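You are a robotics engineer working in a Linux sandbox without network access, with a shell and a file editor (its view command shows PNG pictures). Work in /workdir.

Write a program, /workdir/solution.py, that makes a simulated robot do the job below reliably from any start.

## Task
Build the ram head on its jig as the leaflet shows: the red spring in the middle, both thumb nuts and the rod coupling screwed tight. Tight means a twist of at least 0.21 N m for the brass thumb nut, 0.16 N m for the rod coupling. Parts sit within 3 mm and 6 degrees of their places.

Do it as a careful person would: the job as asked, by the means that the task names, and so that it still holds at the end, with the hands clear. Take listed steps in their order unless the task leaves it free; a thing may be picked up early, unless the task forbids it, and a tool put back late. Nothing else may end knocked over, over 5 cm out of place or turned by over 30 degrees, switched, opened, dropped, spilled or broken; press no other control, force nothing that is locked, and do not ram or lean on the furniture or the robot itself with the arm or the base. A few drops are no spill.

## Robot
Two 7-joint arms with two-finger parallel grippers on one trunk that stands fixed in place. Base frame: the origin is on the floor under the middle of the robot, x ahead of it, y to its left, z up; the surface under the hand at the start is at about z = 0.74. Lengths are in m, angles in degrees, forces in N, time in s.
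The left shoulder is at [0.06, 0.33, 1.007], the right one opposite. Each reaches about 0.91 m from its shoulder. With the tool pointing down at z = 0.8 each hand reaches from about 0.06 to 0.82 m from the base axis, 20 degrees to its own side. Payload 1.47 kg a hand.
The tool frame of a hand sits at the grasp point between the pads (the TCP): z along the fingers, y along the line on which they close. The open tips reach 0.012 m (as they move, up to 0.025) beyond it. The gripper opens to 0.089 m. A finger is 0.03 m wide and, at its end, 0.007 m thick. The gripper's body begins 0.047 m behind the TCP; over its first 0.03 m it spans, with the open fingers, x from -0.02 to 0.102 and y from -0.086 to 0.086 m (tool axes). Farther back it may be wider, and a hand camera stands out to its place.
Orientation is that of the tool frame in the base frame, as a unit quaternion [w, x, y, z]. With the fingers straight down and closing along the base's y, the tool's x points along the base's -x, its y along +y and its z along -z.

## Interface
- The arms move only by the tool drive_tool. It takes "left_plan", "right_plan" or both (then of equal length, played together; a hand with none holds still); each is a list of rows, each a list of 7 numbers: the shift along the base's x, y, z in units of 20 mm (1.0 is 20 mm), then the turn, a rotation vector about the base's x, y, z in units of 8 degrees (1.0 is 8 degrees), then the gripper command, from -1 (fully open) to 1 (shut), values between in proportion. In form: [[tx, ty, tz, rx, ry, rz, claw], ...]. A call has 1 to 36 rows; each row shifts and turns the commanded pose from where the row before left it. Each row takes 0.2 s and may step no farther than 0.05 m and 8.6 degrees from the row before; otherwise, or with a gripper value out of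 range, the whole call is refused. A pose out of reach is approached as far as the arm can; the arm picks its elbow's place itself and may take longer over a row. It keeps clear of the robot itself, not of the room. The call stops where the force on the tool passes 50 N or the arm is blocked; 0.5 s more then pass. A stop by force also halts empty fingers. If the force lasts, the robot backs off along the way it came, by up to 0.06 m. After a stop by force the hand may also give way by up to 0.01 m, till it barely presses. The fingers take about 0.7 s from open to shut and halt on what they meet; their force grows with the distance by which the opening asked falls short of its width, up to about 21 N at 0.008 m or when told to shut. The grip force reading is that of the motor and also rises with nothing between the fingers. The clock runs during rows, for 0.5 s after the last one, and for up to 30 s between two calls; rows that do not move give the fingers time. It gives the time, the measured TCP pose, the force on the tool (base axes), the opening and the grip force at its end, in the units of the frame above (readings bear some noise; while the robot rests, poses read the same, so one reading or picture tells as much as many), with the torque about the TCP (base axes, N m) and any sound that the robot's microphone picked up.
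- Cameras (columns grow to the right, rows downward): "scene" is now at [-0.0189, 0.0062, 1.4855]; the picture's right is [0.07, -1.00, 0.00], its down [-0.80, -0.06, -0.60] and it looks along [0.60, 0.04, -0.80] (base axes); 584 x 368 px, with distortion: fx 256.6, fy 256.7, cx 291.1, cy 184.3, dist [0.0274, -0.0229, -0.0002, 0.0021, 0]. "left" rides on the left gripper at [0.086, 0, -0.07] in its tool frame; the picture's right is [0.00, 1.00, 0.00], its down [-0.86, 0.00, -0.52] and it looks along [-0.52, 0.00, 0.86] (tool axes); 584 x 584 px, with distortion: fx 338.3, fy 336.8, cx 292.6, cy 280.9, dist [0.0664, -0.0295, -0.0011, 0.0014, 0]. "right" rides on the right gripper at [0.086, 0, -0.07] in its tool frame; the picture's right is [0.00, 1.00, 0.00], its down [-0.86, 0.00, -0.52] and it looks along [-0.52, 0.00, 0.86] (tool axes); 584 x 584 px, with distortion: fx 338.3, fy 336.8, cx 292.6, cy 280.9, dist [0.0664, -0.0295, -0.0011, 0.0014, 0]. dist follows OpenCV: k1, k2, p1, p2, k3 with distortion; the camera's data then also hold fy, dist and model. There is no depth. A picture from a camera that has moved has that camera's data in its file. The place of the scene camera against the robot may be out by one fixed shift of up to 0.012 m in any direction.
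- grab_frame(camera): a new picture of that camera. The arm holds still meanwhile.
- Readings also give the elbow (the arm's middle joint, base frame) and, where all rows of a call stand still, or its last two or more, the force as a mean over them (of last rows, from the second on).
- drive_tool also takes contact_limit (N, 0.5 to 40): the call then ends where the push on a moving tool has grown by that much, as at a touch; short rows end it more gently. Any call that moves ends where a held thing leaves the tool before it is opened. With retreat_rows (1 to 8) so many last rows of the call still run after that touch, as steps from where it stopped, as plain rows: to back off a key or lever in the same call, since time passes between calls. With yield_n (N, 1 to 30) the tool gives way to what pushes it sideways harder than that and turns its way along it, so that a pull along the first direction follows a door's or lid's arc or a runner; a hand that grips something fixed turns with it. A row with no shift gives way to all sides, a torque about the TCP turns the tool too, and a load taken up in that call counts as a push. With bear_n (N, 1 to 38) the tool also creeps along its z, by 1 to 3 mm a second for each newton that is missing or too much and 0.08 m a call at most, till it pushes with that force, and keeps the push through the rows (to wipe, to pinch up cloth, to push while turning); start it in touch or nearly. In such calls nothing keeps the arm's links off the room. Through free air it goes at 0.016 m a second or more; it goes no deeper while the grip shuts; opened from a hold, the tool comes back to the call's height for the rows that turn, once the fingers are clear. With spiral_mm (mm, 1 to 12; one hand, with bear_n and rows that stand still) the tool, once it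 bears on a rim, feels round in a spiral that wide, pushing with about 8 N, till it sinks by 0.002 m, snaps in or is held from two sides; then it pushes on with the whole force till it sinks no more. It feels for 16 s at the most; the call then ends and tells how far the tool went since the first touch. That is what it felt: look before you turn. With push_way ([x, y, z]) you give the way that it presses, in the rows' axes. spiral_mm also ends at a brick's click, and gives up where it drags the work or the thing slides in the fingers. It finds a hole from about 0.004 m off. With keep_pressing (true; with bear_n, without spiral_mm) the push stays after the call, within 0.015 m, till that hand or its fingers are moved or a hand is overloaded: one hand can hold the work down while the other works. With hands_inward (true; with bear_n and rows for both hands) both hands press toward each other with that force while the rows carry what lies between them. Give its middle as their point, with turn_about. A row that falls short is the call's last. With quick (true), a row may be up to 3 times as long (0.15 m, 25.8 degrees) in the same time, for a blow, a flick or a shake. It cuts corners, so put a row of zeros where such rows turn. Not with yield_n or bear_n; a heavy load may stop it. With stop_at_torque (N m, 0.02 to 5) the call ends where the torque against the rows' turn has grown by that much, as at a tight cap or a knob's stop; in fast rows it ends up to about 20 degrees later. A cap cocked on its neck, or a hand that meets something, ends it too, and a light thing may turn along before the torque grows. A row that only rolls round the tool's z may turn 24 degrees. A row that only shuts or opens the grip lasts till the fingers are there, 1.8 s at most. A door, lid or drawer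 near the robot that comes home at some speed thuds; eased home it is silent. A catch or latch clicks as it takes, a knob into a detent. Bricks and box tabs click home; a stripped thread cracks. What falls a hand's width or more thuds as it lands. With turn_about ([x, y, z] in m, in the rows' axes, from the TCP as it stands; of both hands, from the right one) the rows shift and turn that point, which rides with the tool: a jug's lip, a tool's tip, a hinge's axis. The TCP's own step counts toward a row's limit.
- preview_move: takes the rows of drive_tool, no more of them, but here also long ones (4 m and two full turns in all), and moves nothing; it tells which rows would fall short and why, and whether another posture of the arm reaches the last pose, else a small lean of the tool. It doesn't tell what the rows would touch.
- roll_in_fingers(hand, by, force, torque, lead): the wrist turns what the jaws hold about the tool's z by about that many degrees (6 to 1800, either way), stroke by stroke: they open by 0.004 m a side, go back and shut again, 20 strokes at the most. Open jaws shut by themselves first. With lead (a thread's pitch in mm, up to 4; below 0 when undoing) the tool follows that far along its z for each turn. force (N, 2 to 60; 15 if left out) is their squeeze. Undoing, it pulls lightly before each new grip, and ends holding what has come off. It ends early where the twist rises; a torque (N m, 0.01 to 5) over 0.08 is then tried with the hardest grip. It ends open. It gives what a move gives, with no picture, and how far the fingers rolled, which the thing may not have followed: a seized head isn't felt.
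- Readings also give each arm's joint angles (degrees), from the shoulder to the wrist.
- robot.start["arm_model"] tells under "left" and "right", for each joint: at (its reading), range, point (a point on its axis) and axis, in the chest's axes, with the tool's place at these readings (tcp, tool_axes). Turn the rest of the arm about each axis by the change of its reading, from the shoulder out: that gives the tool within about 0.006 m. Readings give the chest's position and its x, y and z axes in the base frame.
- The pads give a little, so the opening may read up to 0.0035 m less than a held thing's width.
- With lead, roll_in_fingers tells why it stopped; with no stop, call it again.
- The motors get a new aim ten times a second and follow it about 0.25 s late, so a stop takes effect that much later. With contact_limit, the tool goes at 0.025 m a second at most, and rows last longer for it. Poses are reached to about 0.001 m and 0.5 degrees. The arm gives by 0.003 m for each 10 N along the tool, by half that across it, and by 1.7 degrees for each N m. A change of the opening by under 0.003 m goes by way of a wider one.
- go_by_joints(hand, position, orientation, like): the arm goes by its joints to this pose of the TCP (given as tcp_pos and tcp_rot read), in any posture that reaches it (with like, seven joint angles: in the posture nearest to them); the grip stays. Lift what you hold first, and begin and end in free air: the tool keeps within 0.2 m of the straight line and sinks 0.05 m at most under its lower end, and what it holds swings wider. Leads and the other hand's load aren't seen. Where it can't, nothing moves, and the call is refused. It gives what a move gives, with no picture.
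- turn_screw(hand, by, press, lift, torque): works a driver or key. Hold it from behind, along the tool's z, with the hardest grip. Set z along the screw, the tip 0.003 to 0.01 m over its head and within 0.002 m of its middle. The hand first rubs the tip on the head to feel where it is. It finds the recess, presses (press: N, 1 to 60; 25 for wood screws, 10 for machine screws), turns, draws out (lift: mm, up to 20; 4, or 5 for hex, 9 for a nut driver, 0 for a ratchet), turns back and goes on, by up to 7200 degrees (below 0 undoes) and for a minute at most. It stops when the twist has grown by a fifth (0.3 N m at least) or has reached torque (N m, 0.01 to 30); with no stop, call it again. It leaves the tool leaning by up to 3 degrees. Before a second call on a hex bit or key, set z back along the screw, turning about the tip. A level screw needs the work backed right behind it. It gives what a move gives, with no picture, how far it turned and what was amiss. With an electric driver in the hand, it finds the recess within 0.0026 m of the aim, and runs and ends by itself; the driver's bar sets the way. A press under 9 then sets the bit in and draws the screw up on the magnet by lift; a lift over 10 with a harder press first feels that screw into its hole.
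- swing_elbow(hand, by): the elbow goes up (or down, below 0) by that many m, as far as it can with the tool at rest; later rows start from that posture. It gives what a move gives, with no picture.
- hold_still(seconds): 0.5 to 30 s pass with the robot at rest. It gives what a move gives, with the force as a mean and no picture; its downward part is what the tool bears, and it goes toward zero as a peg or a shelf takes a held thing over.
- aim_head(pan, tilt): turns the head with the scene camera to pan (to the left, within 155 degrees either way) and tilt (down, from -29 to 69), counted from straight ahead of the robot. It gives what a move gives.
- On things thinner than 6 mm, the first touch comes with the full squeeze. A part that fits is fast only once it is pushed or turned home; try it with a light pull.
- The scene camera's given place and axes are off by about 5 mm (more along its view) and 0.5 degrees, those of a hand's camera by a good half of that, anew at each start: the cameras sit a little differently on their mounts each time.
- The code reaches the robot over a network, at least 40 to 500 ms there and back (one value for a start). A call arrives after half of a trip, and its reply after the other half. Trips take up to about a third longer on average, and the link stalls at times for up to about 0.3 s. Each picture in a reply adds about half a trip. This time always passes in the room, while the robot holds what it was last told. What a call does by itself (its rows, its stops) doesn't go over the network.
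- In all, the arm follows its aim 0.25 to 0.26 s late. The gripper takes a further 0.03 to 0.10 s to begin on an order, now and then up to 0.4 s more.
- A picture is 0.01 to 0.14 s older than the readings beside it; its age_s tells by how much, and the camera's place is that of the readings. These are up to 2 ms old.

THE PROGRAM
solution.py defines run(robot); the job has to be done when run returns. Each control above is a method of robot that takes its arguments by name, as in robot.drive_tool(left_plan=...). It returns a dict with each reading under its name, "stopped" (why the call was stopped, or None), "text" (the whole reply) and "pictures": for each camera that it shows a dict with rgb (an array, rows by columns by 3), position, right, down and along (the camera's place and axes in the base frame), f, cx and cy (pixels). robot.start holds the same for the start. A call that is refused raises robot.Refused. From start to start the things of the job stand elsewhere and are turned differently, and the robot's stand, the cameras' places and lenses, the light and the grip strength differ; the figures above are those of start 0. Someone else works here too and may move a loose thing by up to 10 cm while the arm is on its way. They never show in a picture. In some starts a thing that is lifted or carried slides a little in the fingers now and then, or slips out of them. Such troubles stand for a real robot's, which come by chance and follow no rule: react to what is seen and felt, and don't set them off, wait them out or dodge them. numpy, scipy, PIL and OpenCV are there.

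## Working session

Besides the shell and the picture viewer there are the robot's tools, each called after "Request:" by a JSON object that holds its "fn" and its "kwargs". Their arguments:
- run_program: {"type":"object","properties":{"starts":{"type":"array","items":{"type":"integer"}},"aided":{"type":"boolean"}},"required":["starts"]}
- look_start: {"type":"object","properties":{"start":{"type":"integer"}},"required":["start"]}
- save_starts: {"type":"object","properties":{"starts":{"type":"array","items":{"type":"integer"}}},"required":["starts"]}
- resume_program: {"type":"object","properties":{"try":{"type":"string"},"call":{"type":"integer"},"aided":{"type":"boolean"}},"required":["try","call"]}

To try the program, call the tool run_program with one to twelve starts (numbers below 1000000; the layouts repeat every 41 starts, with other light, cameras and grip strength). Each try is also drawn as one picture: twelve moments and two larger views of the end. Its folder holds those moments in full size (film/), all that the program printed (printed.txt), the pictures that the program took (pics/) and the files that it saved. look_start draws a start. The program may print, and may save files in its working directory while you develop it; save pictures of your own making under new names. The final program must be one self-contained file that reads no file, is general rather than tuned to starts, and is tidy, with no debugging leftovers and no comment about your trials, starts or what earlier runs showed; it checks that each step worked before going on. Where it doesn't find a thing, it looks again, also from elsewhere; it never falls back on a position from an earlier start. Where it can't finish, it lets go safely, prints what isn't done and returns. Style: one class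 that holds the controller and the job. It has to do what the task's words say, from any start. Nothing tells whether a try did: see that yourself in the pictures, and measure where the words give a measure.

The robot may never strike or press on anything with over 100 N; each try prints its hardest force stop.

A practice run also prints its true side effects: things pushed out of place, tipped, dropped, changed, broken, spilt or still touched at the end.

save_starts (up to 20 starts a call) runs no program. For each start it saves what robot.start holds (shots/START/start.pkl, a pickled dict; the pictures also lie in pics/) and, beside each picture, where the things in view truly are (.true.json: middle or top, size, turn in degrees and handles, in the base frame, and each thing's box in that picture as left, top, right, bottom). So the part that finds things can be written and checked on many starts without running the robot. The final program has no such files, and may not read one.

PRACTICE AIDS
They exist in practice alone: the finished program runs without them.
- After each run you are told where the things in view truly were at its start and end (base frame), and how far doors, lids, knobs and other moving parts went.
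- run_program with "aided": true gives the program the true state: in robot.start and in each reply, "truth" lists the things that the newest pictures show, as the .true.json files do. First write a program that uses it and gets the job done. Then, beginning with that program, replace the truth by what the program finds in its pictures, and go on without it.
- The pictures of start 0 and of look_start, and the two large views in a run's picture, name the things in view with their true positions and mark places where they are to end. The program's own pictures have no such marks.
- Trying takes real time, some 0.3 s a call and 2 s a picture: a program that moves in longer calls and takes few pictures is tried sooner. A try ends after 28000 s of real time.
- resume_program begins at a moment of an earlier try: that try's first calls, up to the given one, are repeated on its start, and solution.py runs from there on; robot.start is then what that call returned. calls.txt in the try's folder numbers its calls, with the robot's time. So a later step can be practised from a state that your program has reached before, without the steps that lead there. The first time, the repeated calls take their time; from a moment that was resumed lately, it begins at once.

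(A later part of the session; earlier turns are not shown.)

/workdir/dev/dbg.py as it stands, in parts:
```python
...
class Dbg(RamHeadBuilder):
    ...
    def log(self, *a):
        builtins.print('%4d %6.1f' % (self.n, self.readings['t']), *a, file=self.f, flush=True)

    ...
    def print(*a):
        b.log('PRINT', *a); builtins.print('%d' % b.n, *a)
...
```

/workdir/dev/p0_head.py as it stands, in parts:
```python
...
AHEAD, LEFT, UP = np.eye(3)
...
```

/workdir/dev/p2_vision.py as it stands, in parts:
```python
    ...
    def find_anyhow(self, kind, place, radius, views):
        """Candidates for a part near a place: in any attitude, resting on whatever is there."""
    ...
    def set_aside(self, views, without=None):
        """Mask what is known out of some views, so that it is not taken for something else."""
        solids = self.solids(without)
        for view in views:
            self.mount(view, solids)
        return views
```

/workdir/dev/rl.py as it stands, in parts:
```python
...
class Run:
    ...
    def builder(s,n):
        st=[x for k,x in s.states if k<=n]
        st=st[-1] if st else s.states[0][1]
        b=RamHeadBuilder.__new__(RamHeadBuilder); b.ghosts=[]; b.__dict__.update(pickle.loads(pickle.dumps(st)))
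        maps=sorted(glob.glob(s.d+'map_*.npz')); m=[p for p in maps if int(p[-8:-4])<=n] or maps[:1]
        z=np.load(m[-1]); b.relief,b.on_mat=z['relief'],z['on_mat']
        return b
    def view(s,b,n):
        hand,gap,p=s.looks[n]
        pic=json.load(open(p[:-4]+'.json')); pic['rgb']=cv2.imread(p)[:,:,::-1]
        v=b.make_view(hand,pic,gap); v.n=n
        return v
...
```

View /tmp/m.png

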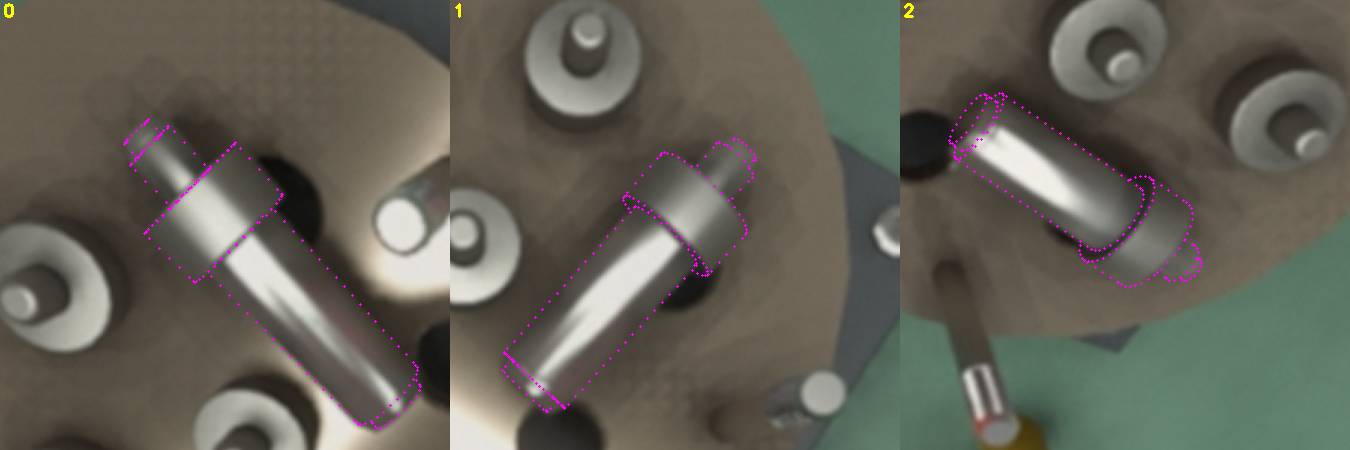

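```bash
cd /workdir/dev; cat ../runs/01[457]_start*/log.txt | grep HUNT | grep -oE " [0-9]+s " | sort -n -k1 | tr -d ' s' | sort -n | tail -5 | xargs; cat ../runs/017_start*/log.txt | grep -oE "^ *64 .*PARTS [0-9]+s" | grep -oE "[0-9]+s$" | xargs; python3 - <<'E'
import glob,os
# real-time gaps between pictures
for d in sorted(glob.glob('/workdir/runs/017_start*')):
    t=sorted(os.path.getmtime(p) for p in glob.glob(d+'/pics/*.png'))
    g=sorted(round(b-a) for a,b in zip(t,t[1:]))[-3:]
    print(d[-8:],g,round(os.path.getmtime(d+'/log.txt')-t[0]),round(os.path.getmtime(d+'/film.png')-os.path.getmtime(d+'/log.txt')))
E
cat > ../solution.py <<'E'
import time
def run(robot):
    robot.hold_still(seconds=0.5)
    t = time.time()
    while time.time() - t < 660:
        sum(range(10000)); time.sleep(0.01)
    robot.hold_still(seconds=0.5)
    print("alive after", round(time.time() - t))
E
cat > prof2.py <<'E'
from rl import *
import cProfile,pstats
r=Run('017_start92'); b=r.builder(235)
V=b.set_aside([r.view(b,k) for k in (209,212,215)])
cProfile.run("F=b.find_anyhow('punch',b.jig[:3,3]+0.062*UP,0.12,V)",'/tmp/p')
pstats.Stats('/tmp/p').sort_stats('cumtime').print_stats(16)
E
(python3 prof2.py > /tmp/prof.txt 2>&1 &)
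```

```text
99 100 107 198 246
159s 159s 205s 159s 198s 184s
start101 [0, 0, 0] 1797911491 -1797911491
_start82 [0, 0, 0] 1797913037 -1797913037
_start83 [0, 0, 0] 1797913194 -1797913194
_start86 [0, 0, 0] 1797912353 -1797912353
_start87 [0, 0, 0] 1797911597 -1797911597
_start92 [0, 0, 0] 1797910589 -1797910589
_start94 [0, 0, 0] 1797911756 -1797911756
_start95 [0, 0, 0] 1797912589 -1797912589
_start98 [0, 0, 0] 1797911613 -1797911613
_start99 [0, 0, 0] 1797911843 -1797911843
```

```bash
cd /workdir; ls; ls dev; cat solution.py | head -30; cat /tmp/prof.txt 2>/dev/null | head -50; wc -l dev/p*.py
```

```text
dev
dev_bak014
dev_bak015
dev_bak017
pics
runs
shots
solution.py
start0
a1.py
a10.py
a11.py
a12.py
a13.py
a14.py
a15.py
a16.py
a17.py
a2.py
a3.py
a4.py
a5.py
a6.py
a7.py
a8.py
a9.py
b1.py
b2.py
b3.py
b4.py
b5.py
ba.py
ba0.npy
ba1.npy
ba2.py
base.py
build.sh
c1.py
c2.py
c3.py
c4.py
clean.py
d1.py
d2.py
d3.py
d4.py
d5.py
d6.py
d7.py
d8.py
dbg.py
dt.sh
e1.py
e10.py
e11.py
e12.py
e13.py
e2.py
e3.py
e4.py
e5.py
e6.py
e7.py
e8.py
e9.py
ed.py
ex1.py
ex2.py
ex3.py
ex4.py
ex5.py
ex6.py
ex7.py
jigs.py
lay.py
meas.py
mech.py
mon.sh
ov.py
p0_head.py
p1_motion.py
p2_vision.py
p3_plan.py
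p4_job.py
prof.py
prof2.py
rl.py
s1.py
s2.py
s3.py
s4.py
s5.py
sm.sh
t0.py
t1.py
t2.py
tp.py
tv.py
util.py
vis0.py
import time
def run(robot):
    robot.hold_still(seconds=0.5)
    t = time.time()
    while time.time() - t < 660:
        sum(range(10000)); time.sleep(0.01)
    robot.hold_still(seconds=0.5)
    print("alive after", round(time.time() - t))
  376 dev/p0_head.py
  160 dev/p1_motion.py
  508 dev/p2_vision.py
  202 dev/p3_plan.py
  359 dev/p4_job.py
   45 dev/prof.py
    6 dev/prof2.py
 1656 total
```

```bash
cd /workdir/dev; cat p0_head.py p1_motion.py
```

```text
"""Build the press ram head on its jig, step by step as the leaflet shows.

The hand cameras survey the bench and are calibrated on the jig. Each part is then looked at
closely, taken with a grip that clears its neighbours, felt into its seat and checked there.
"""

import itertools
from contextlib import suppress
from functools import lru_cache, partial
from types import SimpleNamespace as Record

import cv2
import numpy as np
from numpy.linalg import inv, norm
from scipy import ndimage
from scipy.optimize import least_squares
from scipy.spatial.transform import Rotation

MM = 0.001
AHEAD, LEFT, UP = np.eye(3)

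# The robot.
SIDE = {"right": -1, "left": 1}
SHOULDER = {hand: np.array([0.06, 0.33 * side, 1.007]) for hand, side in SIDE.items()}
UPPER_ARM, FOREARM, FOREARM_BEND = 0.2977, 0.351, np.radians(12.8)
WRIST_BACK, WRIST_OFFSET, REACH, FOLDED_SPARE = 0.247, 0.076, 0.87, 0.43
FULL_GAP = 89 * MM
DOWN = np.diag([-1.0, 1.0, -1.0])
TILTS = (0, 1, 2, 3, 4, 5, 7, 9, 12, 16, 20, 25, 30, 35, 45, 50, 55, -5, -10, -15, -20, -25, -30, -35)
PARKED_JOINTS, SHOULDER_WOUND = [0, -39, -18, 135, -11, 82, -102], 125

# Handling: the height from which a part is looked at, how much wider than a part the fingers
# open on the bench and on the jig, where the hands pass parts, and what such a stop costs.
HOVER = 65 * MM
PICK_PLAY, SEAT_PLAY = 14 * MM, 5 * MM
HANDOVER, STOP_COST, TIP_COST, WORST_COST = (0.46, 0.0), 2.5, 11.0, 14.0
PATIENCE = 36

# Where a hole is felt for, in mm along and across the fingers' pads and in degrees of turn.
PROBES = [(0, 0, 0), (0, 0, 0), (1.8, 0, 0), (-1.8, 0, 0), (0, 1.5, 0), (0, -1.5, 0),
          (0, 0, 1.3), (0, 0, -1.3), (3.8, 0, 0), (-3.8, 0, 0)]

# Views of the bench (the camera's x and distance from the middle, and the tool's tilt), and close
# views of a place (the wrist's turn, the tool's tilt, and how far short of it the camera aims).
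BENCH_VIEWS = [(0.55, 0.47, 12), (0.55, 0.28, 12), (0.55, 0.09, 12),
               (0.71, 0.09, 35), (0.71, 0.28, 35), (0.71, 0.47, 35)]
CLOSE_VIEWS = [(80, 0, 0.07), (0, 30, 0.02), (-80, 0, 0.07), (-130, 0, 0.06)]

# Fitting: by what share a shape may look too large or small, and the weight of a whole
# outline in one picture (per square pixel) against what was known before.
SIZE_DOUBT, EDGE_TRUST = 0.025, 80.0

# The scores at which a loose part counts as surely found, and as worth going for.
SURE, LIKELY = 0.6, 0.45

# The bench, and the part of it that is mapped (x and y limits).
BENCH_Z = 0.74
AREA = (0.15, 1.15, -0.8, 0.8)
RACK_TOP, FLANGE_TOP, CROCKERY_TOP = 32 * MM, 4.5 * MM, 0.13
LEAFLET_HALF, LEAFLET_SLOPE, LEAFLET_TOP = 0.31, 2.9, 0.28

# The jig; heights count from the bench.
GUIDE_TOP, GUIDE_RADIUS = 52 * MM, 76 * MM
HOLE_RING, HOLE_RADIUS = 41.5 * MM, 8.5 * MM
STUD_TOP = 109.5 * MM
FOOT_HALF, FOOT_TOP = 88 * MM, 11 * MM
HOLES = [(0.0, 0.0)] + [(HOLE_RING * np.cos(a), HOLE_RING * np.sin(a))
                        for a in np.radians(np.arange(0, 360, 60))]
STUDS = [(0.0, -62 * MM), (0.0, 62 * MM)]
THREAD_PITCH_MM = 1.25


def shape(body, holes=(), face=0, grip=0, colour="grey", count=0, fallen=(90,), rock=0):
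    """A turned part, in mm: stacked cylinders (radius, bottom, top) and holes (x, y, radius).

    The holes open in the top of cylinder `face`; the fingers hold cylinder `grip`. When it has
    fallen it rests at one of some slants; let go at the slant `rock`, it rocks onto its foot.
    """
    body = np.array(body, float) * MM
    return Record(body=body, holes=np.array(holes, float).reshape(-1, 3) * MM, face=body[face],
                  grip=body[grip], width=2 * body[grip, 0], middle=body[grip, 1:].mean() * UP,
                  height=body[:, 2].max(), radius=body[:, 0].max(), colour=colour, count=count,
                  fallen=fallen, rock=rock)


SHAPES = {
    "punch": shape([(6, 0, 2.8), (8, 2.8, 39), (10.8, 39, 49), (4.5, 49, 57), (2.8, 57, 59.5)],
                   face=2, grip=2, count=7, fallen=(85.6,)),
    "red spring": shape([(9.8, 0, 25)], [(0, 0, 5)], colour="red", count=1, rock=15),
    "yellow spring": shape([(9.8, 0, 25)], [(0, 0, 5)], colour="yellow", count=6, rock=15),
    "sleeve": shape([(8.8, 0, 36)], [(0, 0, 4.7)], count=2, rock=5),
    "back plate": shape([(75.7, 0, 7), (13.8, 7, 29), (4, 29, 40.5)],
                        [(0, 62, 5), (0, -62, 5)], grip=1, count=1, fallen=()),
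    "thumb nut": shape([(8.4, 0, 5), (13.4, 5, 16)], [(0, 0, 4.8)], face=1, grip=1,
                       colour="yellow", count=2, fallen=(90, 180), rock=15),
    "coupling": shape([(15.2, 0, 17.6), (7, 17.6, 27.6), (10.9, 27.6, 34)], face=2, count=1,
                      fallen=(90, 104, 180), rock=20),
    "guide": shape([(75.6, 42, 51.2)], [(x / MM, y / MM, 8.5) for x, y in HOLES]),
    "hole": shape([(8.5, 51.1, 51.2)]),
    "stud": shape([(4, 52, 109)]),
}
PARTS = [kind for kind, form in SHAPES.items() if form.count]

# The leaflet's steps. Heights of the part's foot, in mm: where it ends, where the hand takes
# it to, where it meets the hole or stud, and how low it must be before the fingers may open.
# Last comes the twist that is asked for.
STEPS = [
    ("punch", HOLES, 13, 22, 52, 32, None),
    ("red spring", HOLES[:1], 62, 62, 73, 67, None),
    ("yellow spring", HOLES[1:], 62, 62, 73, 67, None),
    ("sleeve", STUDS, 52, 52, 109.5, 62, None),
    ("back plate", HOLES[:1], 88, 88, 109.5, 93, None),
    ("thumb nut", STUDS, 95, 95, 109.5, 104.5, 0.21),
    ("coupling", HOLES[:1], 117, 117, 129, 126, 0.16),
]


def unit(v):
    return v / norm(v, axis=-1, keepdims=True)


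def frame(position=(0.0, 0.0, 0.0), rotation=np.eye(3)):
    pose = np.eye(4)
    pose[:3, :3], pose[:3, 3] = rotation, position
    return pose


def carry(pose, points):
    """Points given in a pose's axes, expressed in its parent's."""
    return np.asarray(points) @ pose[:3, :3].T + pose[:3, 3]


def turn(vector):
    return Rotation.from_rotvec(vector).as_matrix()


def spin(degrees):
    return frame(rotation=turn(np.radians(degrees) * UP))


TURNS = np.array([spin(angle) for angle in range(0, 360, 10)])


def raised(pose, height):
    return frame(height * UP) @ pose


def nudge(pose, twist, pivot):
    """Shift a pose by twist[:3] and turn it by twist[3:] about a pivot."""
    rotation = turn(twist[3:])
    return frame(pivot + twist[:3] + rotation @ (pose[:3, 3] - pivot), rotation @ pose[:3, :3])


def slide(direction):
    return np.r_[direction, 0.0, 0.0, 0.0]


def swivel(axis):
    return np.r_[0.0, 0.0, 0.0, axis]


def attitude(yaw, tilt, roll=0.0):
    """Tool axes: fingers down, leant about their closing line (camera up), then yawed."""
    return Rotation.from_euler("ZYX", [yaw, tilt, roll], degrees=True).as_matrix() @ DOWN


def lean(pose):
    """Degrees by which a pose's z axis is off the vertical."""
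    return np.degrees(np.arccos(np.clip(pose[2, 2], -1.0, 1.0)))


def lies(pose):
    return 30 < lean(pose) < 150


def stands(pose):
    return lean(pose) <= 30


def apart(a, b):
    """Level distance between two points."""
    return float(np.hypot(a[0] - b[0], a[1] - b[1]))


def disc(radius):
    return cv2.getStructuringElement(cv2.MORPH_ELLIPSE, (2 * radius + 1,) * 2)


def bearing(hand, point):
    """The direction of a point from a shoulder, in degrees."""
    return np.degrees(np.arctan2(point[1] - SHOULDER[hand][1], point[0] - SHOULDER[hand][0]))


def wrist_turn(hand, tools):
    """For tool poses: the degrees by which the camera is turned from facing outward."""
    heading = np.degrees(np.arctan2(-tools[:, 0, 1], tools[:, 1, 1]))
    return (heading - bearing(hand, tools[:, :3, 3].T)) % 360 - 180


def arm_reach(hand, tools):
    """For tool poses: the arm's reach to spare, and a cost for its posture (inf if it has none)."""
    axis = tools[:, :3, 2]
    wrist = flange = tools[:, :3, 3] - WRIST_BACK * axis - SHOULDER[hand]
    for _ in range(3):
        span, outward = norm(wrist, axis=1), unit(wrist * [1, 1, 0])
        sag = np.arccos(np.clip((span ** 2 + FOREARM ** 2 - UPPER_ARM ** 2) / (2 * span * FOREARM), -1, 1))
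        pitch = (np.arcsin(wrist[:, 2] / span) - sag - FOREARM_BEND)[:, None]
        forearm = np.cos(pitch) * outward + np.sin(pitch) * UP
        straight = (forearm * axis).sum(1)
        offset = unit(forearm - straight[:, None] * axis)
        wrist = flange - WRIST_OFFSET * offset
    spare = UPPER_ARM + FOREARM - norm(wrist, axis=1)
    able = ((np.maximum(spare, UPPER_ARM + FOREARM - span) < FOLDED_SPARE)
            & (axis[:, 2] < -0.55) & (tools[:, 2, 0] > -0.73)
            & (abs(wrist_turn(hand, tools)) < 135) & (SIDE[hand] * flange[:, 1] > -0.5))
    bent_back = (straight > 0.96) | ((offset * outward).sum(1) < 0)
    strain = 3.0 * bent_back + 5.0 * np.maximum(-(offset * tools[:, :3, 0]).sum(1) - 0.7, 0)
    return spare, np.where(able, strain, np.inf)


def stance_pose(stance):
    return frame(stance[:3], attitude(*stance[3:]))


def within_reach(hand, stance, margin):
    """A stance, shifted to or from the shoulder until the arm is neither stretched nor folded."""
    inward = np.r_[unit(SHOULDER[hand][:2] - stance[:2]), np.zeros(4)]
    for _ in range(80):
        spare = arm_reach(hand, stance_pose(stance)[None])[0][0]
        if margin < spare < FOLDED_SPARE - 3 * margin:
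            break
        stance = stance + np.copysign(4 * MM, FOLDED_SPARE / 2 - spare) * inward
    return stance


def tip_depth(gap):
    """How far the fingertips reach beyond the TCP; their links swing on an arc."""
    return np.sqrt(0.055 ** 2 - (gap / 2 - 0.009) ** 2) - 0.030


def finger_boxes(gap):
    """Both fingers as boxes (low corner, high corner) in the tool's axes."""
    sections = np.array([(15, 7.5, 0, 21), (16, 11, 19, 38), (18, 21, 36, 52), (18, 35, 50, 72)]) * MM
    return [np.sort([(-half, side * gap / 2, tip_depth(gap) - end),
                     (half, side * (gap / 2 + thick), tip_depth(gap) - start)], axis=0)
            for half, thick, start, end in sections for side in (1, -1)]


@lru_cache(maxsize=None)
def gripper_points(gap_mm):
    """Points all over the fingers, the gripper's body, its camera and the wrist."""
    boxes = [(box, 5 * MM) for box in finger_boxes(gap_mm * MM)]
    boxes += [(np.array(box) * MM, step * MM) for box, step in (
        ([(-24, -64, -80), (24, 64, -45)], 7), ([(-36, -58, -150), (36, 58, -80)], 9),
        ([(-60, -25, -160), (-36, 25, -102)], 9), ([(-45, -45, -210), (45, 45, -150)], 15),
        ([(70, -18, -92), (105, 18, -58)], 7), ([(36, -18, -125), (116, 18, -72)], 8),
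        ([(-105, -105, -290), (105, 105, -210)], 25))]
    points = []
    for (low, high), step in boxes:
        axes = [np.linspace(a, b, int(np.ceil((b - a) / step)) + 1) for a, b in zip(low, high)]
        block = np.stack(np.meshgrid(*axes), -1).reshape(-1, 3)
        points.append(block[(np.isclose(block, low) | np.isclose(block, high)).any(1)])
    return np.concatenate(points)


@lru_cache(maxsize=None)
def circle_points(x, y, radius, z, weight):
    """Rows of a point on a level circle, the circle's direction there, and a weight."""
    angle = np.linspace(0, 2 * np.pi, int(np.clip(radius / MM * 3.5, 16, 60)), endpoint=False)
    cos, sin, one = np.cos(angle), np.sin(angle), np.ones_like(angle)
    return np.array([x + radius * cos, y + radius * sin, z * one, -sin, cos, 0 * one, weight * one]).T


@lru_cache(maxsize=None)
def part_points(kind):
    """Points on the rims of a part, in its own axes."""
    angle = np.linspace(0, 2 * np.pi, 32, endpoint=False)
    return np.concatenate([np.c_[r * np.cos(angle), r * np.sin(angle), np.full(32, z)]
                           for r, bottom, top in SHAPES[kind].body for z in (bottom, top)])


def cylinders(parts):
    """The cylinders that some parts are made of, each as the points on its two rims."""
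    return [rims for part in parts
            for rims in np.split(carry(part.pose, part_points(part.kind)), len(SHAPES[part.kind].body))]


def studs(jig):
    return [Record(kind="stud", pose=jig @ frame([x, y, 0.0])) for x, y in STUDS]


def resting(kind, x, y, floor, slant=0.0, heading=0.0):
    """A part's pose with its grip band over a point and its lowest rim on a floor."""
    rotation = Rotation.from_euler("ZY", [heading, slant], degrees=True).as_matrix()
    middle = rotation @ SHAPES[kind].middle
    lowest = (part_points(kind) @ rotation[2]).min()
    return frame([x - middle[0], y - middle[1], floor - lowest], rotation)


@lru_cache(maxsize=None)
def attitudes(kind):
    """Poses in which a part that was dropped may come to rest, as on a floor at the origin."""
    form = SHAPES[kind]
    steepest = max(form.fallen, default=36)
    slants = {0, *form.fallen, *range(0, int(steepest) + 20, 18 if form.fallen else 8)} - {90} | {*form.fallen}
    return [resting(kind, 0.0, 0.0, 0.0, slant, heading) for slant in sorted(slants) if slant <= 180
            for heading in np.linspace(0, 360, 1 + int(np.sin(np.radians(slant)) * max(form.height, 25 * MM) / (1.3 * MM)), False)]


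def settled(kind, pose, floor):
    """The pose in which a part comes to rest when it is let go just over a floor."""
    slant = min((0, *SHAPES[kind].fallen), key=lambda option: abs(option - lean(pose)))
    heading = np.degrees(np.arctan2(-pose[0, 1], pose[1, 1]))
    return resting(kind, *carry(pose, SHAPES[kind].middle)[:2], floor, slant, heading)


def turned_over(kind, pose):
    return pose @ frame(SHAPES[kind].height * UP, DOWN)


def pad_places(kind, section, slant, yaw, tilts, places):
    """Grips on a section of a part, at some places on the pads (across and depth, in mm).

    A good grip is upright, well inside the pads, long on the part and, at both of the tool's
    tilts, clear of the floor. A yaw of 90 degrees against a lying part takes it by its ends.
    """
    form = SHAPES[kind]
    width, middle, band = 2 * section[0], section[1:].mean() * UP, np.arange(*section[1:], 0.5 * MM)[:, None] * UP
    if yaw % 180:
        width, middle = form.height, form.height / 2 * UP
        band = middle + np.arange(-form.body[-1, 0], form.body[-1, 0], 0.5 * MM)[:, None] * AHEAD
    rotation = attitude(yaw, tilts[0]).T @ turn(np.radians(slant) * LEFT)
    tip, ups = tip_depth(width), np.array([attitude(0, tilt)[2] for tilt in tilts]).T
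    ledge = max((top for radius, _, top in form.body if 2 * radius > form.width), default=0.0)
    toes = (np.array([(15 * MM, 0, tip), (-15 * MM, 0, tip)]) @ ups).min(0) - ledge
    found = []
    for across, depth in places:
        hold = frame([across * MM, 0, tip - depth * MM] - rotation @ middle, rotation)
        x, _, z = carry(hold, band).T
        length = 0.5 * ((abs(x) < 14 * MM) & (z < tip - MM)).sum()
        rims = carry(hold, part_points(kind))
        toe = (toes - (rims @ ups).min(0)).min() / MM
        pinched = (abs(rims[:, 1]) > width / 2 + MM) & (abs(rims[:, 0]) < 18 * MM) & (rims[:, 2] < tip)
        cost = (0.07 * np.abs(tilts).mean() + 0.06 * abs(across) + 0.04 * abs(depth + len(band) / 4 - 17)
                + 0.2 * max(min(len(band) / 2 - 3, 12) - length, 0) + 0.5 * max(3.9 - toe, 0) + (yaw % 180 > 0))
        if length >= 3 and toe >= 2 and not pinched.any():
            found.append(Record(cost=cost, hold=hold, width=width, play=PICK_PLAY))
    return sorted(found, key=lambda grip: grip.cost)


@lru_cache(maxsize=None)
def grips(kind, slant, goal):
    """The ways to take a part at one slant and to set it down at another, cheapest first."""
    coarse = list(itertools.product((0, 5, -5, 9, -9), (12, 8.5, 6.5, 5, 3.5, 2, 0, -2)))
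    fine = list(itertools.product(range(-14, 15), range(-5, 9)))
    left_lying = 30 < min(slant, goal) and max(slant, goal) < 150
    form, found = SHAPES[kind], []
    longest = max(form.body, key=lambda section: section[2] - section[1])
    for yaw, tilt in itertools.product((0, 90, 180, 270) if left_lying else (0, 180), TILTS):
        tilts = tilt, tilt + (goal - slant) * np.cos(np.radians(yaw))
        if not min(TILTS) - 1.5 < tilts[1] < max(TILTS) + 1.5:
            continue
        if left_lying:
            roomy = [grip for section in np.unique([form.grip, form.grip if yaw % 180 else longest], axis=0)
                     for grip in pad_places(kind, section, slant, yaw, tilts, coarse if tilt % 5 == 0 else [])]
            found += roomy + [Record(**{**vars(g), "cost": g.cost + 1.5, "play": PICK_PLAY / 2}) for g in roomy]
        elif slant != goal:
            found += pad_places(kind, form.grip, slant, yaw, tilts, fine)[:2]
        elif yaw == 0:
            found += pad_places(kind, form.grip, slant, yaw, tilts, coarse)
    return sorted(found, key=lambda grip: grip.cost)


def fit_to_screw(kind, hold):
    """Whether a held part lies so nearly on the tool's axis that the wrist can screw it."""
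    return lean(hold) > 174.5 and abs(carry(hold, SHAPES[kind].middle)[0]) < 2.5 * MM


class RamHeadBuilder:
    """The robot's controller and its job. A step that goes wrong raises RuntimeError.

    Parts and seats are records with a kind and a pose; a pose's origin is the part's foot.
    A hold is a part's pose in the tool's axes.
    """

    def __init__(self, robot):
        self.robot, self.readings = robot, robot.start
        self.camera_in_tool = {
            hand: inv(self.tool(hand)) @ self.camera_pose(robot.start["pictures"][hand]) for hand in SIDE}
        self.mount_error = {hand: np.eye(4) for hand in SIDE}
        self.opening = dict.fromkeys(SIDE, FULL_GAP)
        self.mat = {}
        self.jig, self.bench = None, BENCH_Z
        self.relief = np.full(self.grid(MM, 0.0).shape[:2], BENCH_Z, np.float32)
        self.on_mat = np.ones(self.relief.shape, bool)
        self.loose, self.seats, self.failed, self.ghosts = [], [], [], []
        self.load = None
        self.hand = None
        self.scans = 0

    @property
    def fitted(self):
        return [seat for seat in self.seats if seat.filled]

    # ------------------------------------------------------------------ moving

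    def tool(self, hand):
        w, x, y, z = self.readings[f"{hand}_tcp_rot"]
        return frame(self.readings[f"{hand}_tcp_pos"], Rotation.from_quat([x, y, z, w]).as_matrix())

    def gap(self, hand):
        return self.readings[f"{hand}_finger_gap"]

    def joints(self, hand):
        return np.array(self.readings[f"{hand}_joint angles"])

    def stance(self, hand, pose=None):
        """A tool pose, by default the present one, as x, y, z, yaw, tilt and roll.

        The yaw is counted so that going straight between stances keeps the wrist in its range.
        """
        forearm, bend, roll = self.joints(hand)[4:]
        wrist = roll + forearm * max(np.cos(np.radians(bend)), 0.0) if pose is None else 0.0
        pose = self.tool(hand) if pose is None else pose
        angles = Rotation.from_matrix(pose[:3, :3] @ DOWN).as_euler("ZYX", degrees=True)
        near = bearing(hand, pose[:3, 3]) + SIDE[hand] * (wrist + 180)
        angles[0] += 360 * round((near - angles[0]) / 360)
        return np.r_[pose[:3, 3], angles]

    @staticmethod
    def waypoints(stances, stride):
        """Tool poses along straight lines through stances, each within a row of the last."""
        way = [stances[0]]
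        for goal in stances[1:]:
            change = goal - way[-1]
            count = int(np.ceil(max(norm(change[:3]) / stride, norm(change[3:]) / 7.8, 1)))
            way += list(np.linspace(way[-1], goal, count + 1)[1:])
        return np.array([stance_pose(stance) for stance in way])

    def command(self, control, **arguments):
        """Use a control of the robot; returns why it stopped early, if it did."""
        self.readings = getattr(self.robot, control)(**arguments)
        gap = self.gap(self.load.hand) if self.load else FULL_GAP
        if gap < 4 * MM and self.load:
            self.load = None
            raise RuntimeError("the part slipped out of the fingers")
        if self.load and gap < 0.8 * self.load.gap:
            self.load.gap, self.load.hold = gap, inv(self.tool(self.load.hand)) @ raised(self.held_pose(), -12 * MM)
            raise RuntimeError("the part slid down to a thinner section")
        return self.readings["stopped"]

    def play(self, hand, steps, **options):
        """Drive a hand by steps, each a shift in m and a rotation vector in degrees."""
        claw = float(np.clip(1 - 2 * self.opening[hand] / FULL_GAP, -1, 1))
        rows = [[*np.round(step / np.repeat([0.02, 8.0], 3), 4).tolist(), claw] for step in steps]
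        for first in range(0, len(rows), 36):
            stopped = self.command("drive_tool", **{f"{hand}_plan": rows[first:first + 36]}, **options)
            if stopped:
                return stopped
        return None

    def drive(self, hand, stances, stride, **options):
        poses = self.waypoints([self.stance(hand), *stances], stride)
        turns = Rotation.from_matrix(poses[1:, :3, :3] @ np.swapaxes(poses[:-1, :3, :3], 1, 2))
        return self.play(hand, np.c_[np.diff(poses[:, :3, 3], axis=0), turns.as_rotvec(degrees=True)],
                         **options)

    def move(self, hand, *stances, stride=40 * MM):
        """Move through free air, and make sure that the hand has arrived."""
        for _ in range(2):
            stopped = self.drive(hand, stances, stride)
            if stopped:
                raise RuntimeError(f"the {hand} arm was stopped: {stopped}")
            miss, stances = self.stance(hand) - stances[-1], stances[-1:]
            if norm(miss[:3]) < 8 * MM and norm(miss[3:]) < 3:
                return
        raise RuntimeError(f"the {hand} arm fell short of its goal")

    def feel(self, hand, goal, limit):
        """Go slowly to a pose nearby; true if a push of `limit` N ended the move."""
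        here, there = self.stance(hand), self.stance(hand, goal)
        there[3] += 360 * round((here[3] - there[3]) / 360)
        return self.drive(hand, [there], 20 * MM, contact_limit=limit) is not None

    def rise(self, hand, height):
        """Go up to a height, unless the hand is there already: straight, where the reach allows."""
        start = self.stance(hand)
        if start[2] < height - 3 * MM:
            lifts = np.linspace(0, height - start[2], int((height - start[2]) / (20 * MM)) + 2)[1:]
            self.move(hand, *[within_reach(hand, start + lift * np.eye(6)[2], 0.0) for lift in lifts], stride=22 * MM)

    def set_fingers(self, hand, opening):
        self.opening[hand] = opening
        self.play(hand, np.zeros((1, 6)))

    def travel(self, hand, goal, opening=None):
        """Take a hand to a pose: straight up, across over all that is on the way, and down."""
        start, goal = self.stance(hand), self.stance(hand, goal)
        body = gripper_points(round(max(self.gap(hand), opening or 0.0) / MM))
        if self.load and self.load.hand == hand:
            body = np.r_[body, carry(self.load.hold, part_points(self.load.kind))]
        ground = np.maximum(cv2.dilate(self.terrain(), disc(12)), self.bench + SHAPES["punch"].height + 4 * MM)
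        middle = (start + goal) / 2
        inward = np.r_[unit(SHOULDER[hand][:2] - middle[:2]), np.zeros(4)]
        ways = []
        for pull in (0.0, 0.05, 0.12, 0.2):
            way = np.array([start, middle + pull * inward, goal])
            poses = self.waypoints(way, 20 * MM)
            cruise = (poses[:, 2, 3] - self.headroom(poses, body, [ground])[0]).max() + 8 * MM
            way[:, 2] = np.maximum(way[:, 2], cruise)
            overreach = max(0.0, -arm_reach(hand, self.waypoints(way, 20 * MM))[0].min())
            ways.append((cruise + 0.3 * pull + 20 * overreach, way))
        way = min(ways, key=lambda option: option[0])[1]
        self.rise(hand, way[0, 2])
        self.opening[hand] = self.opening[hand] if opening is None else opening
        self.move(hand, *way[1:])
        if way[2, 2] > goal[2] + 3 * MM and self.drive(hand, [goal], 20 * MM, contact_limit=8):
            raise RuntimeError(f"the {hand} hand met something on its way down")

    def park(self, hand):
        """Take a hand out of the way, and there bring its elbow back up if it has wandered."""
        side = SIDE[hand]
        self.travel(hand, frame([0.33, 0.45 * side, 1.05], attitude(90 * side, 0)))
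        if abs(self.joints(hand)[0] - PARKED_JOINTS[0]) > 35:
            with suppress(self.robot.Refused):
                self.command("go_by_joints", hand=hand, position=self.readings[f"{hand}_tcp_pos"],
                             orientation=self.readings[f"{hand}_tcp_rot"], like=PARKED_JOINTS)

    def engage(self, hand):
        """Make a hand the working one; the other gets out of its way."""
        if self.hand != hand:
            self.park(next(other for other in SIDE if other != hand))
            self.hand = hand
        if abs(self.joints(hand)[0]) > SHOULDER_WOUND:
            self.park(hand)
```

```bash
cd /workdir/dev; cat p2_vision.py | head -270
```

```text
    # ------------------------------------------------------------------ pictures

    @staticmethod
    def camera_pose(picture):
        left, _, right = np.linalg.svd(np.array([picture[k] for k in ("right", "down", "along")]).T)
        return frame(picture["position"], left @ right)

    def look(self, hand):
        self.command("hold_still", seconds=0.5)
        return self.make_view(hand, self.robot.grab_frame(camera=hand)["pictures"][hand], self.gap(hand))

    def make_view(self, hand, picture, gap):
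        """Prepare a hand camera's picture: its edges, and where it is not blocked."""
        view = Record(hand=hand, given=self.camera_pose(picture), gap=gap, masks={},
                      focal=np.array([picture["f"], picture.get("fy", picture["f"])]),
                      centre=np.array([picture["cx"], picture["cy"]]),
                      dist=np.array(picture.get("dist", np.zeros(5)), float),
                      rgb=np.array(picture["rgb"], np.uint8))
        view.tool = view.given @ inv(self.camera_in_tool[hand])
        view.tensor, view.edges = self.edge_field(view.rgb)
        self.mount(view)
        return view

    def mount(self, view, solids=()):
        """Place a view by its camera's calibration, and note how far down each pixel's sight is clear.

        The gripper and known solids block it; a broad solid leaves clear what may lie on it.
        """
        def broad(points):
            return np.ptp(points[:, 0]) > 0.1

        def silhouette(points):
            return cv2.convexHull(self.project(view, points, clip=False).astype(np.int32))

        view.pose = view.given @ self.mount_error[view.hand]
        clear = np.ones(view.rgb.shape[:2], np.float32)
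        fingers = [carry(view.tool, list(itertools.product(*box.T))) for box in finger_boxes(view.gap)]
        for points in sorted(solids, key=lambda solid: solid[:, 2].max() + 2 * MM * broad(solid)):
            cv2.fillConvexPoly(clear, silhouette(points), broad(points) * (view.pose[2, 3] - points[:, 2].max() + MM))
            cv2.polylines(clear, [silhouette(points), silhouette(points[len(points) // 2:])], True, 0)
        for points in fingers:
            cv2.fillConvexPoly(clear, silhouette(points), 0)
        clear[int(0.925 * len(clear)):] = 0
        view.clear = cv2.erode(clear, np.ones((5, 5)), borderValue=0)

    def show(self, view, image, points):
        """What an image of a view shows at some points in the base frame, and which are in sight."""
        pixels = self.project(view, points)
        return self.sample(image, pixels), self.sample(view.clear, pixels) > view.pose[2, 3] - points[..., 2]

    def in_sight(self, view, points):
        return self.show(view, view.clear, points)[1]

    @staticmethod
    def project(view, points, pose=None, clip=True):
        """Pixels of points in the base frame; points far outside the view go to (-1, -1)."""
        pose = (view.pose if pose is None else pose).astype(points.dtype)
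        local = (points - pose[:3, 3]) @ pose[:3, :3]
        depth = np.maximum(local[..., 2], 5 * MM)
        x, y = local[..., 0] / depth, local[..., 1] / depth
        wide = x * x + y * y
        r2 = np.minimum(wide, 2.0)
        k1, k2, p1, p2, k3 = view.dist.tolist()
        radial = 1 + r2 * (k1 + r2 * (k2 + r2 * k3))
        pixels = np.stack([x * radial + 2 * p1 * x * y + p2 * (r2 + 2 * x * x),
                           y * radial + p1 * (r2 + 2 * y * y) + 2 * p2 * x * y], -1)
        pixels *= view.focal
        pixels += view.centre
        if clip:
            pixels[wide >= 2.0] = -1.0
        return pixels

    @staticmethod
    def sample(image, pixels):
        """Image values at any array of pixel positions; zero outside."""
        flat = pixels.reshape(-1, 2)
        padded = np.zeros((len(flat) // 256 + 1, 256, 2), np.float32)
        padded.reshape(-1, 2)[:len(flat)] = flat
        values = cv2.remap(image, padded, None, cv2.INTER_LINEAR)
        values = values.reshape((-1,) + image.shape[2:])[:len(flat)]
        return values.reshape(pixels.shape[:-1] + image.shape[2:])

    @staticmethod
    def edge_field(rgb):
        """The colour gradient's tensor, and its direction (doubled angle) scaled to 1 on edges."""
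        smooth = cv2.GaussianBlur(rgb.astype(np.float32), (0, 0), 0.8)
        gx, gy = (cv2.Scharr(smooth, cv2.CV_32F, *d, scale=1 / 32) for d in ((1, 0), (0, 1)))
        xx, yy, xy, brightness = (cv2.transform(image, np.full((1, 3), 1 / 3))
                                  for image in (gx * gx, gy * gy, gx * gy, smooth))
        peak = cv2.dilate(xx + yy, np.ones((3, 3))) + (1.3 + 0.012 * brightness) ** 2
        return cv2.merge([xx, yy, xy]), cv2.merge([(xx - yy) / peak, 2 * xy / peak])

    @staticmethod
    def tones(view):
        """A picture as logarithms: of red over green, of green, and of blue over green."""
        logs = np.log(cv2.GaussianBlur(view.rgb.astype(np.float32), (0, 0), 1.0) + 6.0)
        return logs - logs[..., 1:2] * np.float32([1, 0, 1])

    def learn_mat(self, views):
        """Take the commonest hue that each camera sees on the bench as the mat's."""
        for hand in SIDE:
            tones = np.concatenate([self.tones(v)[v.clear > 0][::7] for v in views if v.hand == hand])
            counts, *bins = np.histogram2d(*tones[:, ::2].T, bins=100, range=[(-1.25, 1.25)] * 2)
            best = np.unravel_index(ndimage.gaussian_filter(counts, 1.5).argmax(), counts.shape)
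            hue = [b[i] + 0.0125 for b, i in zip(bins, best)]
            self.mat[hand] = np.median(tones[norm(tones[:, ::2] - hue, axis=1) < 0.06], axis=0)

    def colour_mask(self, view, colour):
        """Where a view shows a colour, judged against the mat so that a colour cast drops out."""
        if not view.masks:
            red, light, blue = np.moveaxis(self.tones(view) - self.mat[view.hand], -1, 0)
            glare, bronze = view.rgb[..., :2].min(2) > 235, (red - blue > 0.27) & (blue < 0.05)
            view.masks = {
                "mat": (abs(red) < 0.11) & (abs(blue) < 0.1) & (light > -1.1),
                "yellow": (red > 0.14) & (blue < -0.12) & (red < 0.62 - 0.4 * blue) | glare & (blue < -0.03),
                "red": (red > 0.62 - 0.4 * blue) & (red > 0.65),
                "grey": (red > 0.09) & (red < 0.62) & (blue < 0.45) & ~bronze | glare}
        return view.masks[colour].view(np.uint8)

    def colour_votes(self, views, points, colour):
        """For each point: how many views show a colour there, and how many see it at all."""
        shown, seen = np.zeros((2,) + points.shape[:-1], np.float32)
        for view in views:
            mask, visible = self.show(view, self.colour_mask(view, colour), points)
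            shown += mask * visible
            seen += visible
        return shown, seen

    def nearest_views(self, views, point, count):
        """The views that show a point, those that show it largest first."""
        showing = [v for v in views if self.in_sight(v, point[None])[0]]
        return sorted(showing, key=lambda v: norm(v.pose[:3, 3] - point))[:count]

    # ------------------------------------------------------------------ fitting shapes

    @staticmethod
    def hidden(form, points, eye):
        """Which points a shape hides from an eye, all in the shape's axes."""
        ray = eye - points
        rise = np.where(abs(ray[:, 2]) < 1e-9, 1e-9, ray[:, 2])
        nearest = -(points[:, :2] * ray[:, :2]).sum(1) / ((ray[:, :2] ** 2).sum(1) + 1e-12)
        covered = np.zeros(len(points), bool)
        for radius, bottom, top in form.body:
            ends = (np.array([[min(bottom + 0.2 * MM, top - 0.2 * MM)], [top - 0.2 * MM]])
                    - points[:, 2]) / rise
            start, end = np.maximum(ends.min(0), 0.0), np.minimum(ends.max(0), 1.0)
            closest = points[:, :2] + np.clip(nearest, start, end)[:, None] * ray[:, :2]
            covered |= (start < end) & (np.hypot(*closest.T) < radius - 0.2 * MM)
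        return covered

    def outline(self, kind, pose, view, floor=0.0, coloured=False, every=1):
        """The edges that a shape shows above a floor: points in its axes, image normals, weights.

        If its colour is to count, also points just inside its silhouette and as many outside it.
        """
        form = SHAPES[kind]
        eye = carry(inv(pose), view.pose[:3, 3])
        circles = [(0.0, 0.0, r, z, 1.0 if (z == form.face[2] if eye[2] > 0 else z == bottom) else 0.4)
                   for r, bottom, top in form.body for z in (bottom, top)]
        circles += [(x, y, r, form.face[2] if eye[2] > 0 else 0.0, 1.0) for x, y, r in form.holes]
        pieces = [circle_points(*circle) for circle in circles]
        off_axis = np.hypot(*eye[:2])
        for (r, bottom, top), side in itertools.product(form.body, (1, -1)):
            angle = np.arctan2(eye[1], eye[0]) + side * np.arccos(min(r / off_axis, 1.0))
            flank = [r * np.cos(angle), r * np.sin(angle), 0, 0, 0, 1, 0.7 * off_axis / norm(eye)]
            pieces.append(flank + np.arange(bottom + MM, top - 0.5 * MM, 2 * MM)[:, None] * np.eye(7)[2])
        table = np.concatenate(pieces)
        table = table[~self.hidden(form, table[:, :3], eye) & (carry(pose, table[:, :3])[:, 2] > floor)][::every]
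        points, tangents, weights = table[:, :3], table[:, 3:6], table[:, 6]
        ahead, here = self.project(view, carry(pose, [points + 0.1 * MM * tangents, points]))
        line = Record(points=points, normals=unit((ahead - here)[:, ::-1] * [1, -1] + 1e-12),
                      weights=weights / (weights.sum() + 1e-9), colour=coloured and form.colour)
        if coloured:
            aside = 3.2 * MM * unit(np.cross(tangents[::2], points[::2] - eye))
            pairs = np.array([points[::2] + aside, points[::2] - aside])
            inside = self.hidden(form, 2 * pairs.reshape(-1, 3) - eye, eye).reshape(2, -1)
            line.patches = np.r_[pairs[inside & ~inside[::-1]], pairs[~inside & inside[::-1]]]
        return line

    def share_in_sight(self, kind, pose, view, floor=0.0):
        line = self.outline(kind, pose, view, floor)
        return self.in_sight(view, carry(pose, line.points)) @ line.weights

    def agreement(self, view, line, poses):
        """How well an outline lies on the picture's edges at each of some poses; about 1 is best.

        Steel flanks mirror the mat and show hardly any edge, so a loose part's colour counts too.
        """
        def shown(image, points):
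            points = points @ np.swapaxes(poses[:, :3, :3], 1, 2) + poses[:, None, :3, 3]
            return self.show(view, image, points.astype(np.float32))

        nx, ny = line.normals.T
        edges, visible = shown(view.edges, line.points)
        along = edges[..., 0] * (nx * nx - ny * ny) + edges[..., 1] * (2 * nx * ny)
        score = (along * visible) @ line.weights / np.maximum(visible @ line.weights, 0.5)
        if line.colour:
            mask, visible = (np.split(a, 2, axis=1) for a in shown(self.colour_mask(view, line.colour), line.patches))
            inside, outside = ((m * v).sum(1) / np.maximum(v.sum(1), 0.5 * v.shape[1]) for m, v in zip(mask, visible))
            score += 0.4 * (inside - outside)
        return score

    def edge_points(self, view, line, pose, reach):
        """The picture's nearest edge along each normal of an outline, with a weight for it."""
        pixels = self.project(view, carry(pose, line.points))
        offsets = np.linspace(-reach, reach, int(8 * reach) + 1)
        tensor = self.sample(view.tensor, pixels[:, None] + line.normals[:, None] * offsets[:, None])
        nx, ny = line.normals.T[..., None]
        energy = tensor[..., 0] * nx * nx + tensor[..., 1] * ny * ny + 2 * tensor[..., 2] * nx * ny
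        strength = ndimage.gaussian_filter1d(np.sqrt(np.maximum(energy, 0.0)), 2.0, axis=1)
        peaks = (strength[:, 1:-1] >= strength[:, :-2]) & (strength[:, 1:-1] > strength[:, 2:])
        merit = peaks * strength[:, 1:-1] * np.exp(-0.5 * (offsets[1:-1] / (0.6 * reach)) ** 2)
        best = merit.argmax(1) + 1
        before, top, after = (strength[np.arange(len(best)), best + i] for i in (-1, 0, 1))
        fraction = np.clip(0.5 * (after - before) / np.maximum(2 * top - before - after, 1e-6), -1, 1)
        offset = offsets[best] + fraction * (offsets[1] - offsets[0])
        weight = line.weights * self.in_sight(view, carry(pose, line.points))
        weight *= (top / (top + 3.0)) ** 2 * (merit.max(1) > 0) / (weight.sum() + 1e-9)
        return pixels + line.normals * offset[:, None], weight

    def fit(self, kind, pose, views, freedoms, floor=0.0, coloured=False):
        """Lay a shape on the edges in some views; returns its pose and the agreement.

        Each freedom is (twist, range, step): the range is searched in such steps, and it
        also tells how far the given pose is trusted. Turns are about the grip band.
        """
        middle = SHAPES[kind].middle
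        pivot = carry(pose, middle)
        basis = np.array([twist for twist, _, _ in freedoms])
        ranges = np.array([span for _, span, _ in freedoms])
        views = [v for v in views if self.share_in_sight(kind, pose, v, floor) > 0.4]
        if not views:
            return pose, 0.0

        def lines_at(amounts):
            return [self.outline(kind, nudge(pose, amounts @ basis, pivot), v, floor, coloured) for v in views]

        def scores(amounts, lines):
            twists = amounts @ basis
            poses = np.tile(np.eye(4), (len(twists), 1, 1))
            rotations = turn(twists[:, 3:])
            poses[:, :3, :3] = rotations @ pose[:3, :3]
            poses[:, :3, 3] = pivot + twists[:, :3] + rotations @ (pose[:3, 3] - pivot)
            return np.mean([self.agreement(v, line, poses) for v, line in zip(views, lines)], 0)

        grid = np.array(list(itertools.product(*[
            np.arange(-int(span / step), int(span / step) + 1) * step for _, span, step in freedoms])))
        merit = scores(grid, lines_at(0 * ranges)) - 0.02 * norm(grid / ranges, axis=1)
        spread = np.r_[ranges / 2, SIZE_DOUBT]
        state = np.r_[grid[merit.argmax()], 0.0] / spread

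        def placed(trial):
            """The shape's pose, with its size changed by the last of the amounts."""
            *amounts, swell = trial * spread
            sizing = frame(-swell * middle, (1 + swell) * np.eye(3))
            return nudge(pose, amounts @ basis, pivot) @ sizing

        for reach in (3.0, 2.0, 1.5):
            lines = lines_at((state * spread)[:-1])
            found = [self.edge_points(v, line, placed(state), reach) for v, line in zip(views, lines)]
            misfit, *moved = (np.concatenate([
                ((self.project(v, carry(placed(trial), line.points)) - pixels) * line.normals).sum(1)
                for v, line, (pixels, _) in zip(views, lines, found)])
                for trial in [state, *(state + 0.01 * np.eye(len(state)))])
            slopes, step = (moved - misfit) / 0.01, 0 * state
            trust = EDGE_TRUST * np.concatenate([weight for _, weight in found])
            for _ in range(6):
                pull = slopes * trust / (1 + ((misfit + step @ slopes) / 0.6) ** 2)
                step = -np.linalg.solve(pull @ slopes.T + np.eye(len(state)), pull @ misfit + state)
            state = state + step
```

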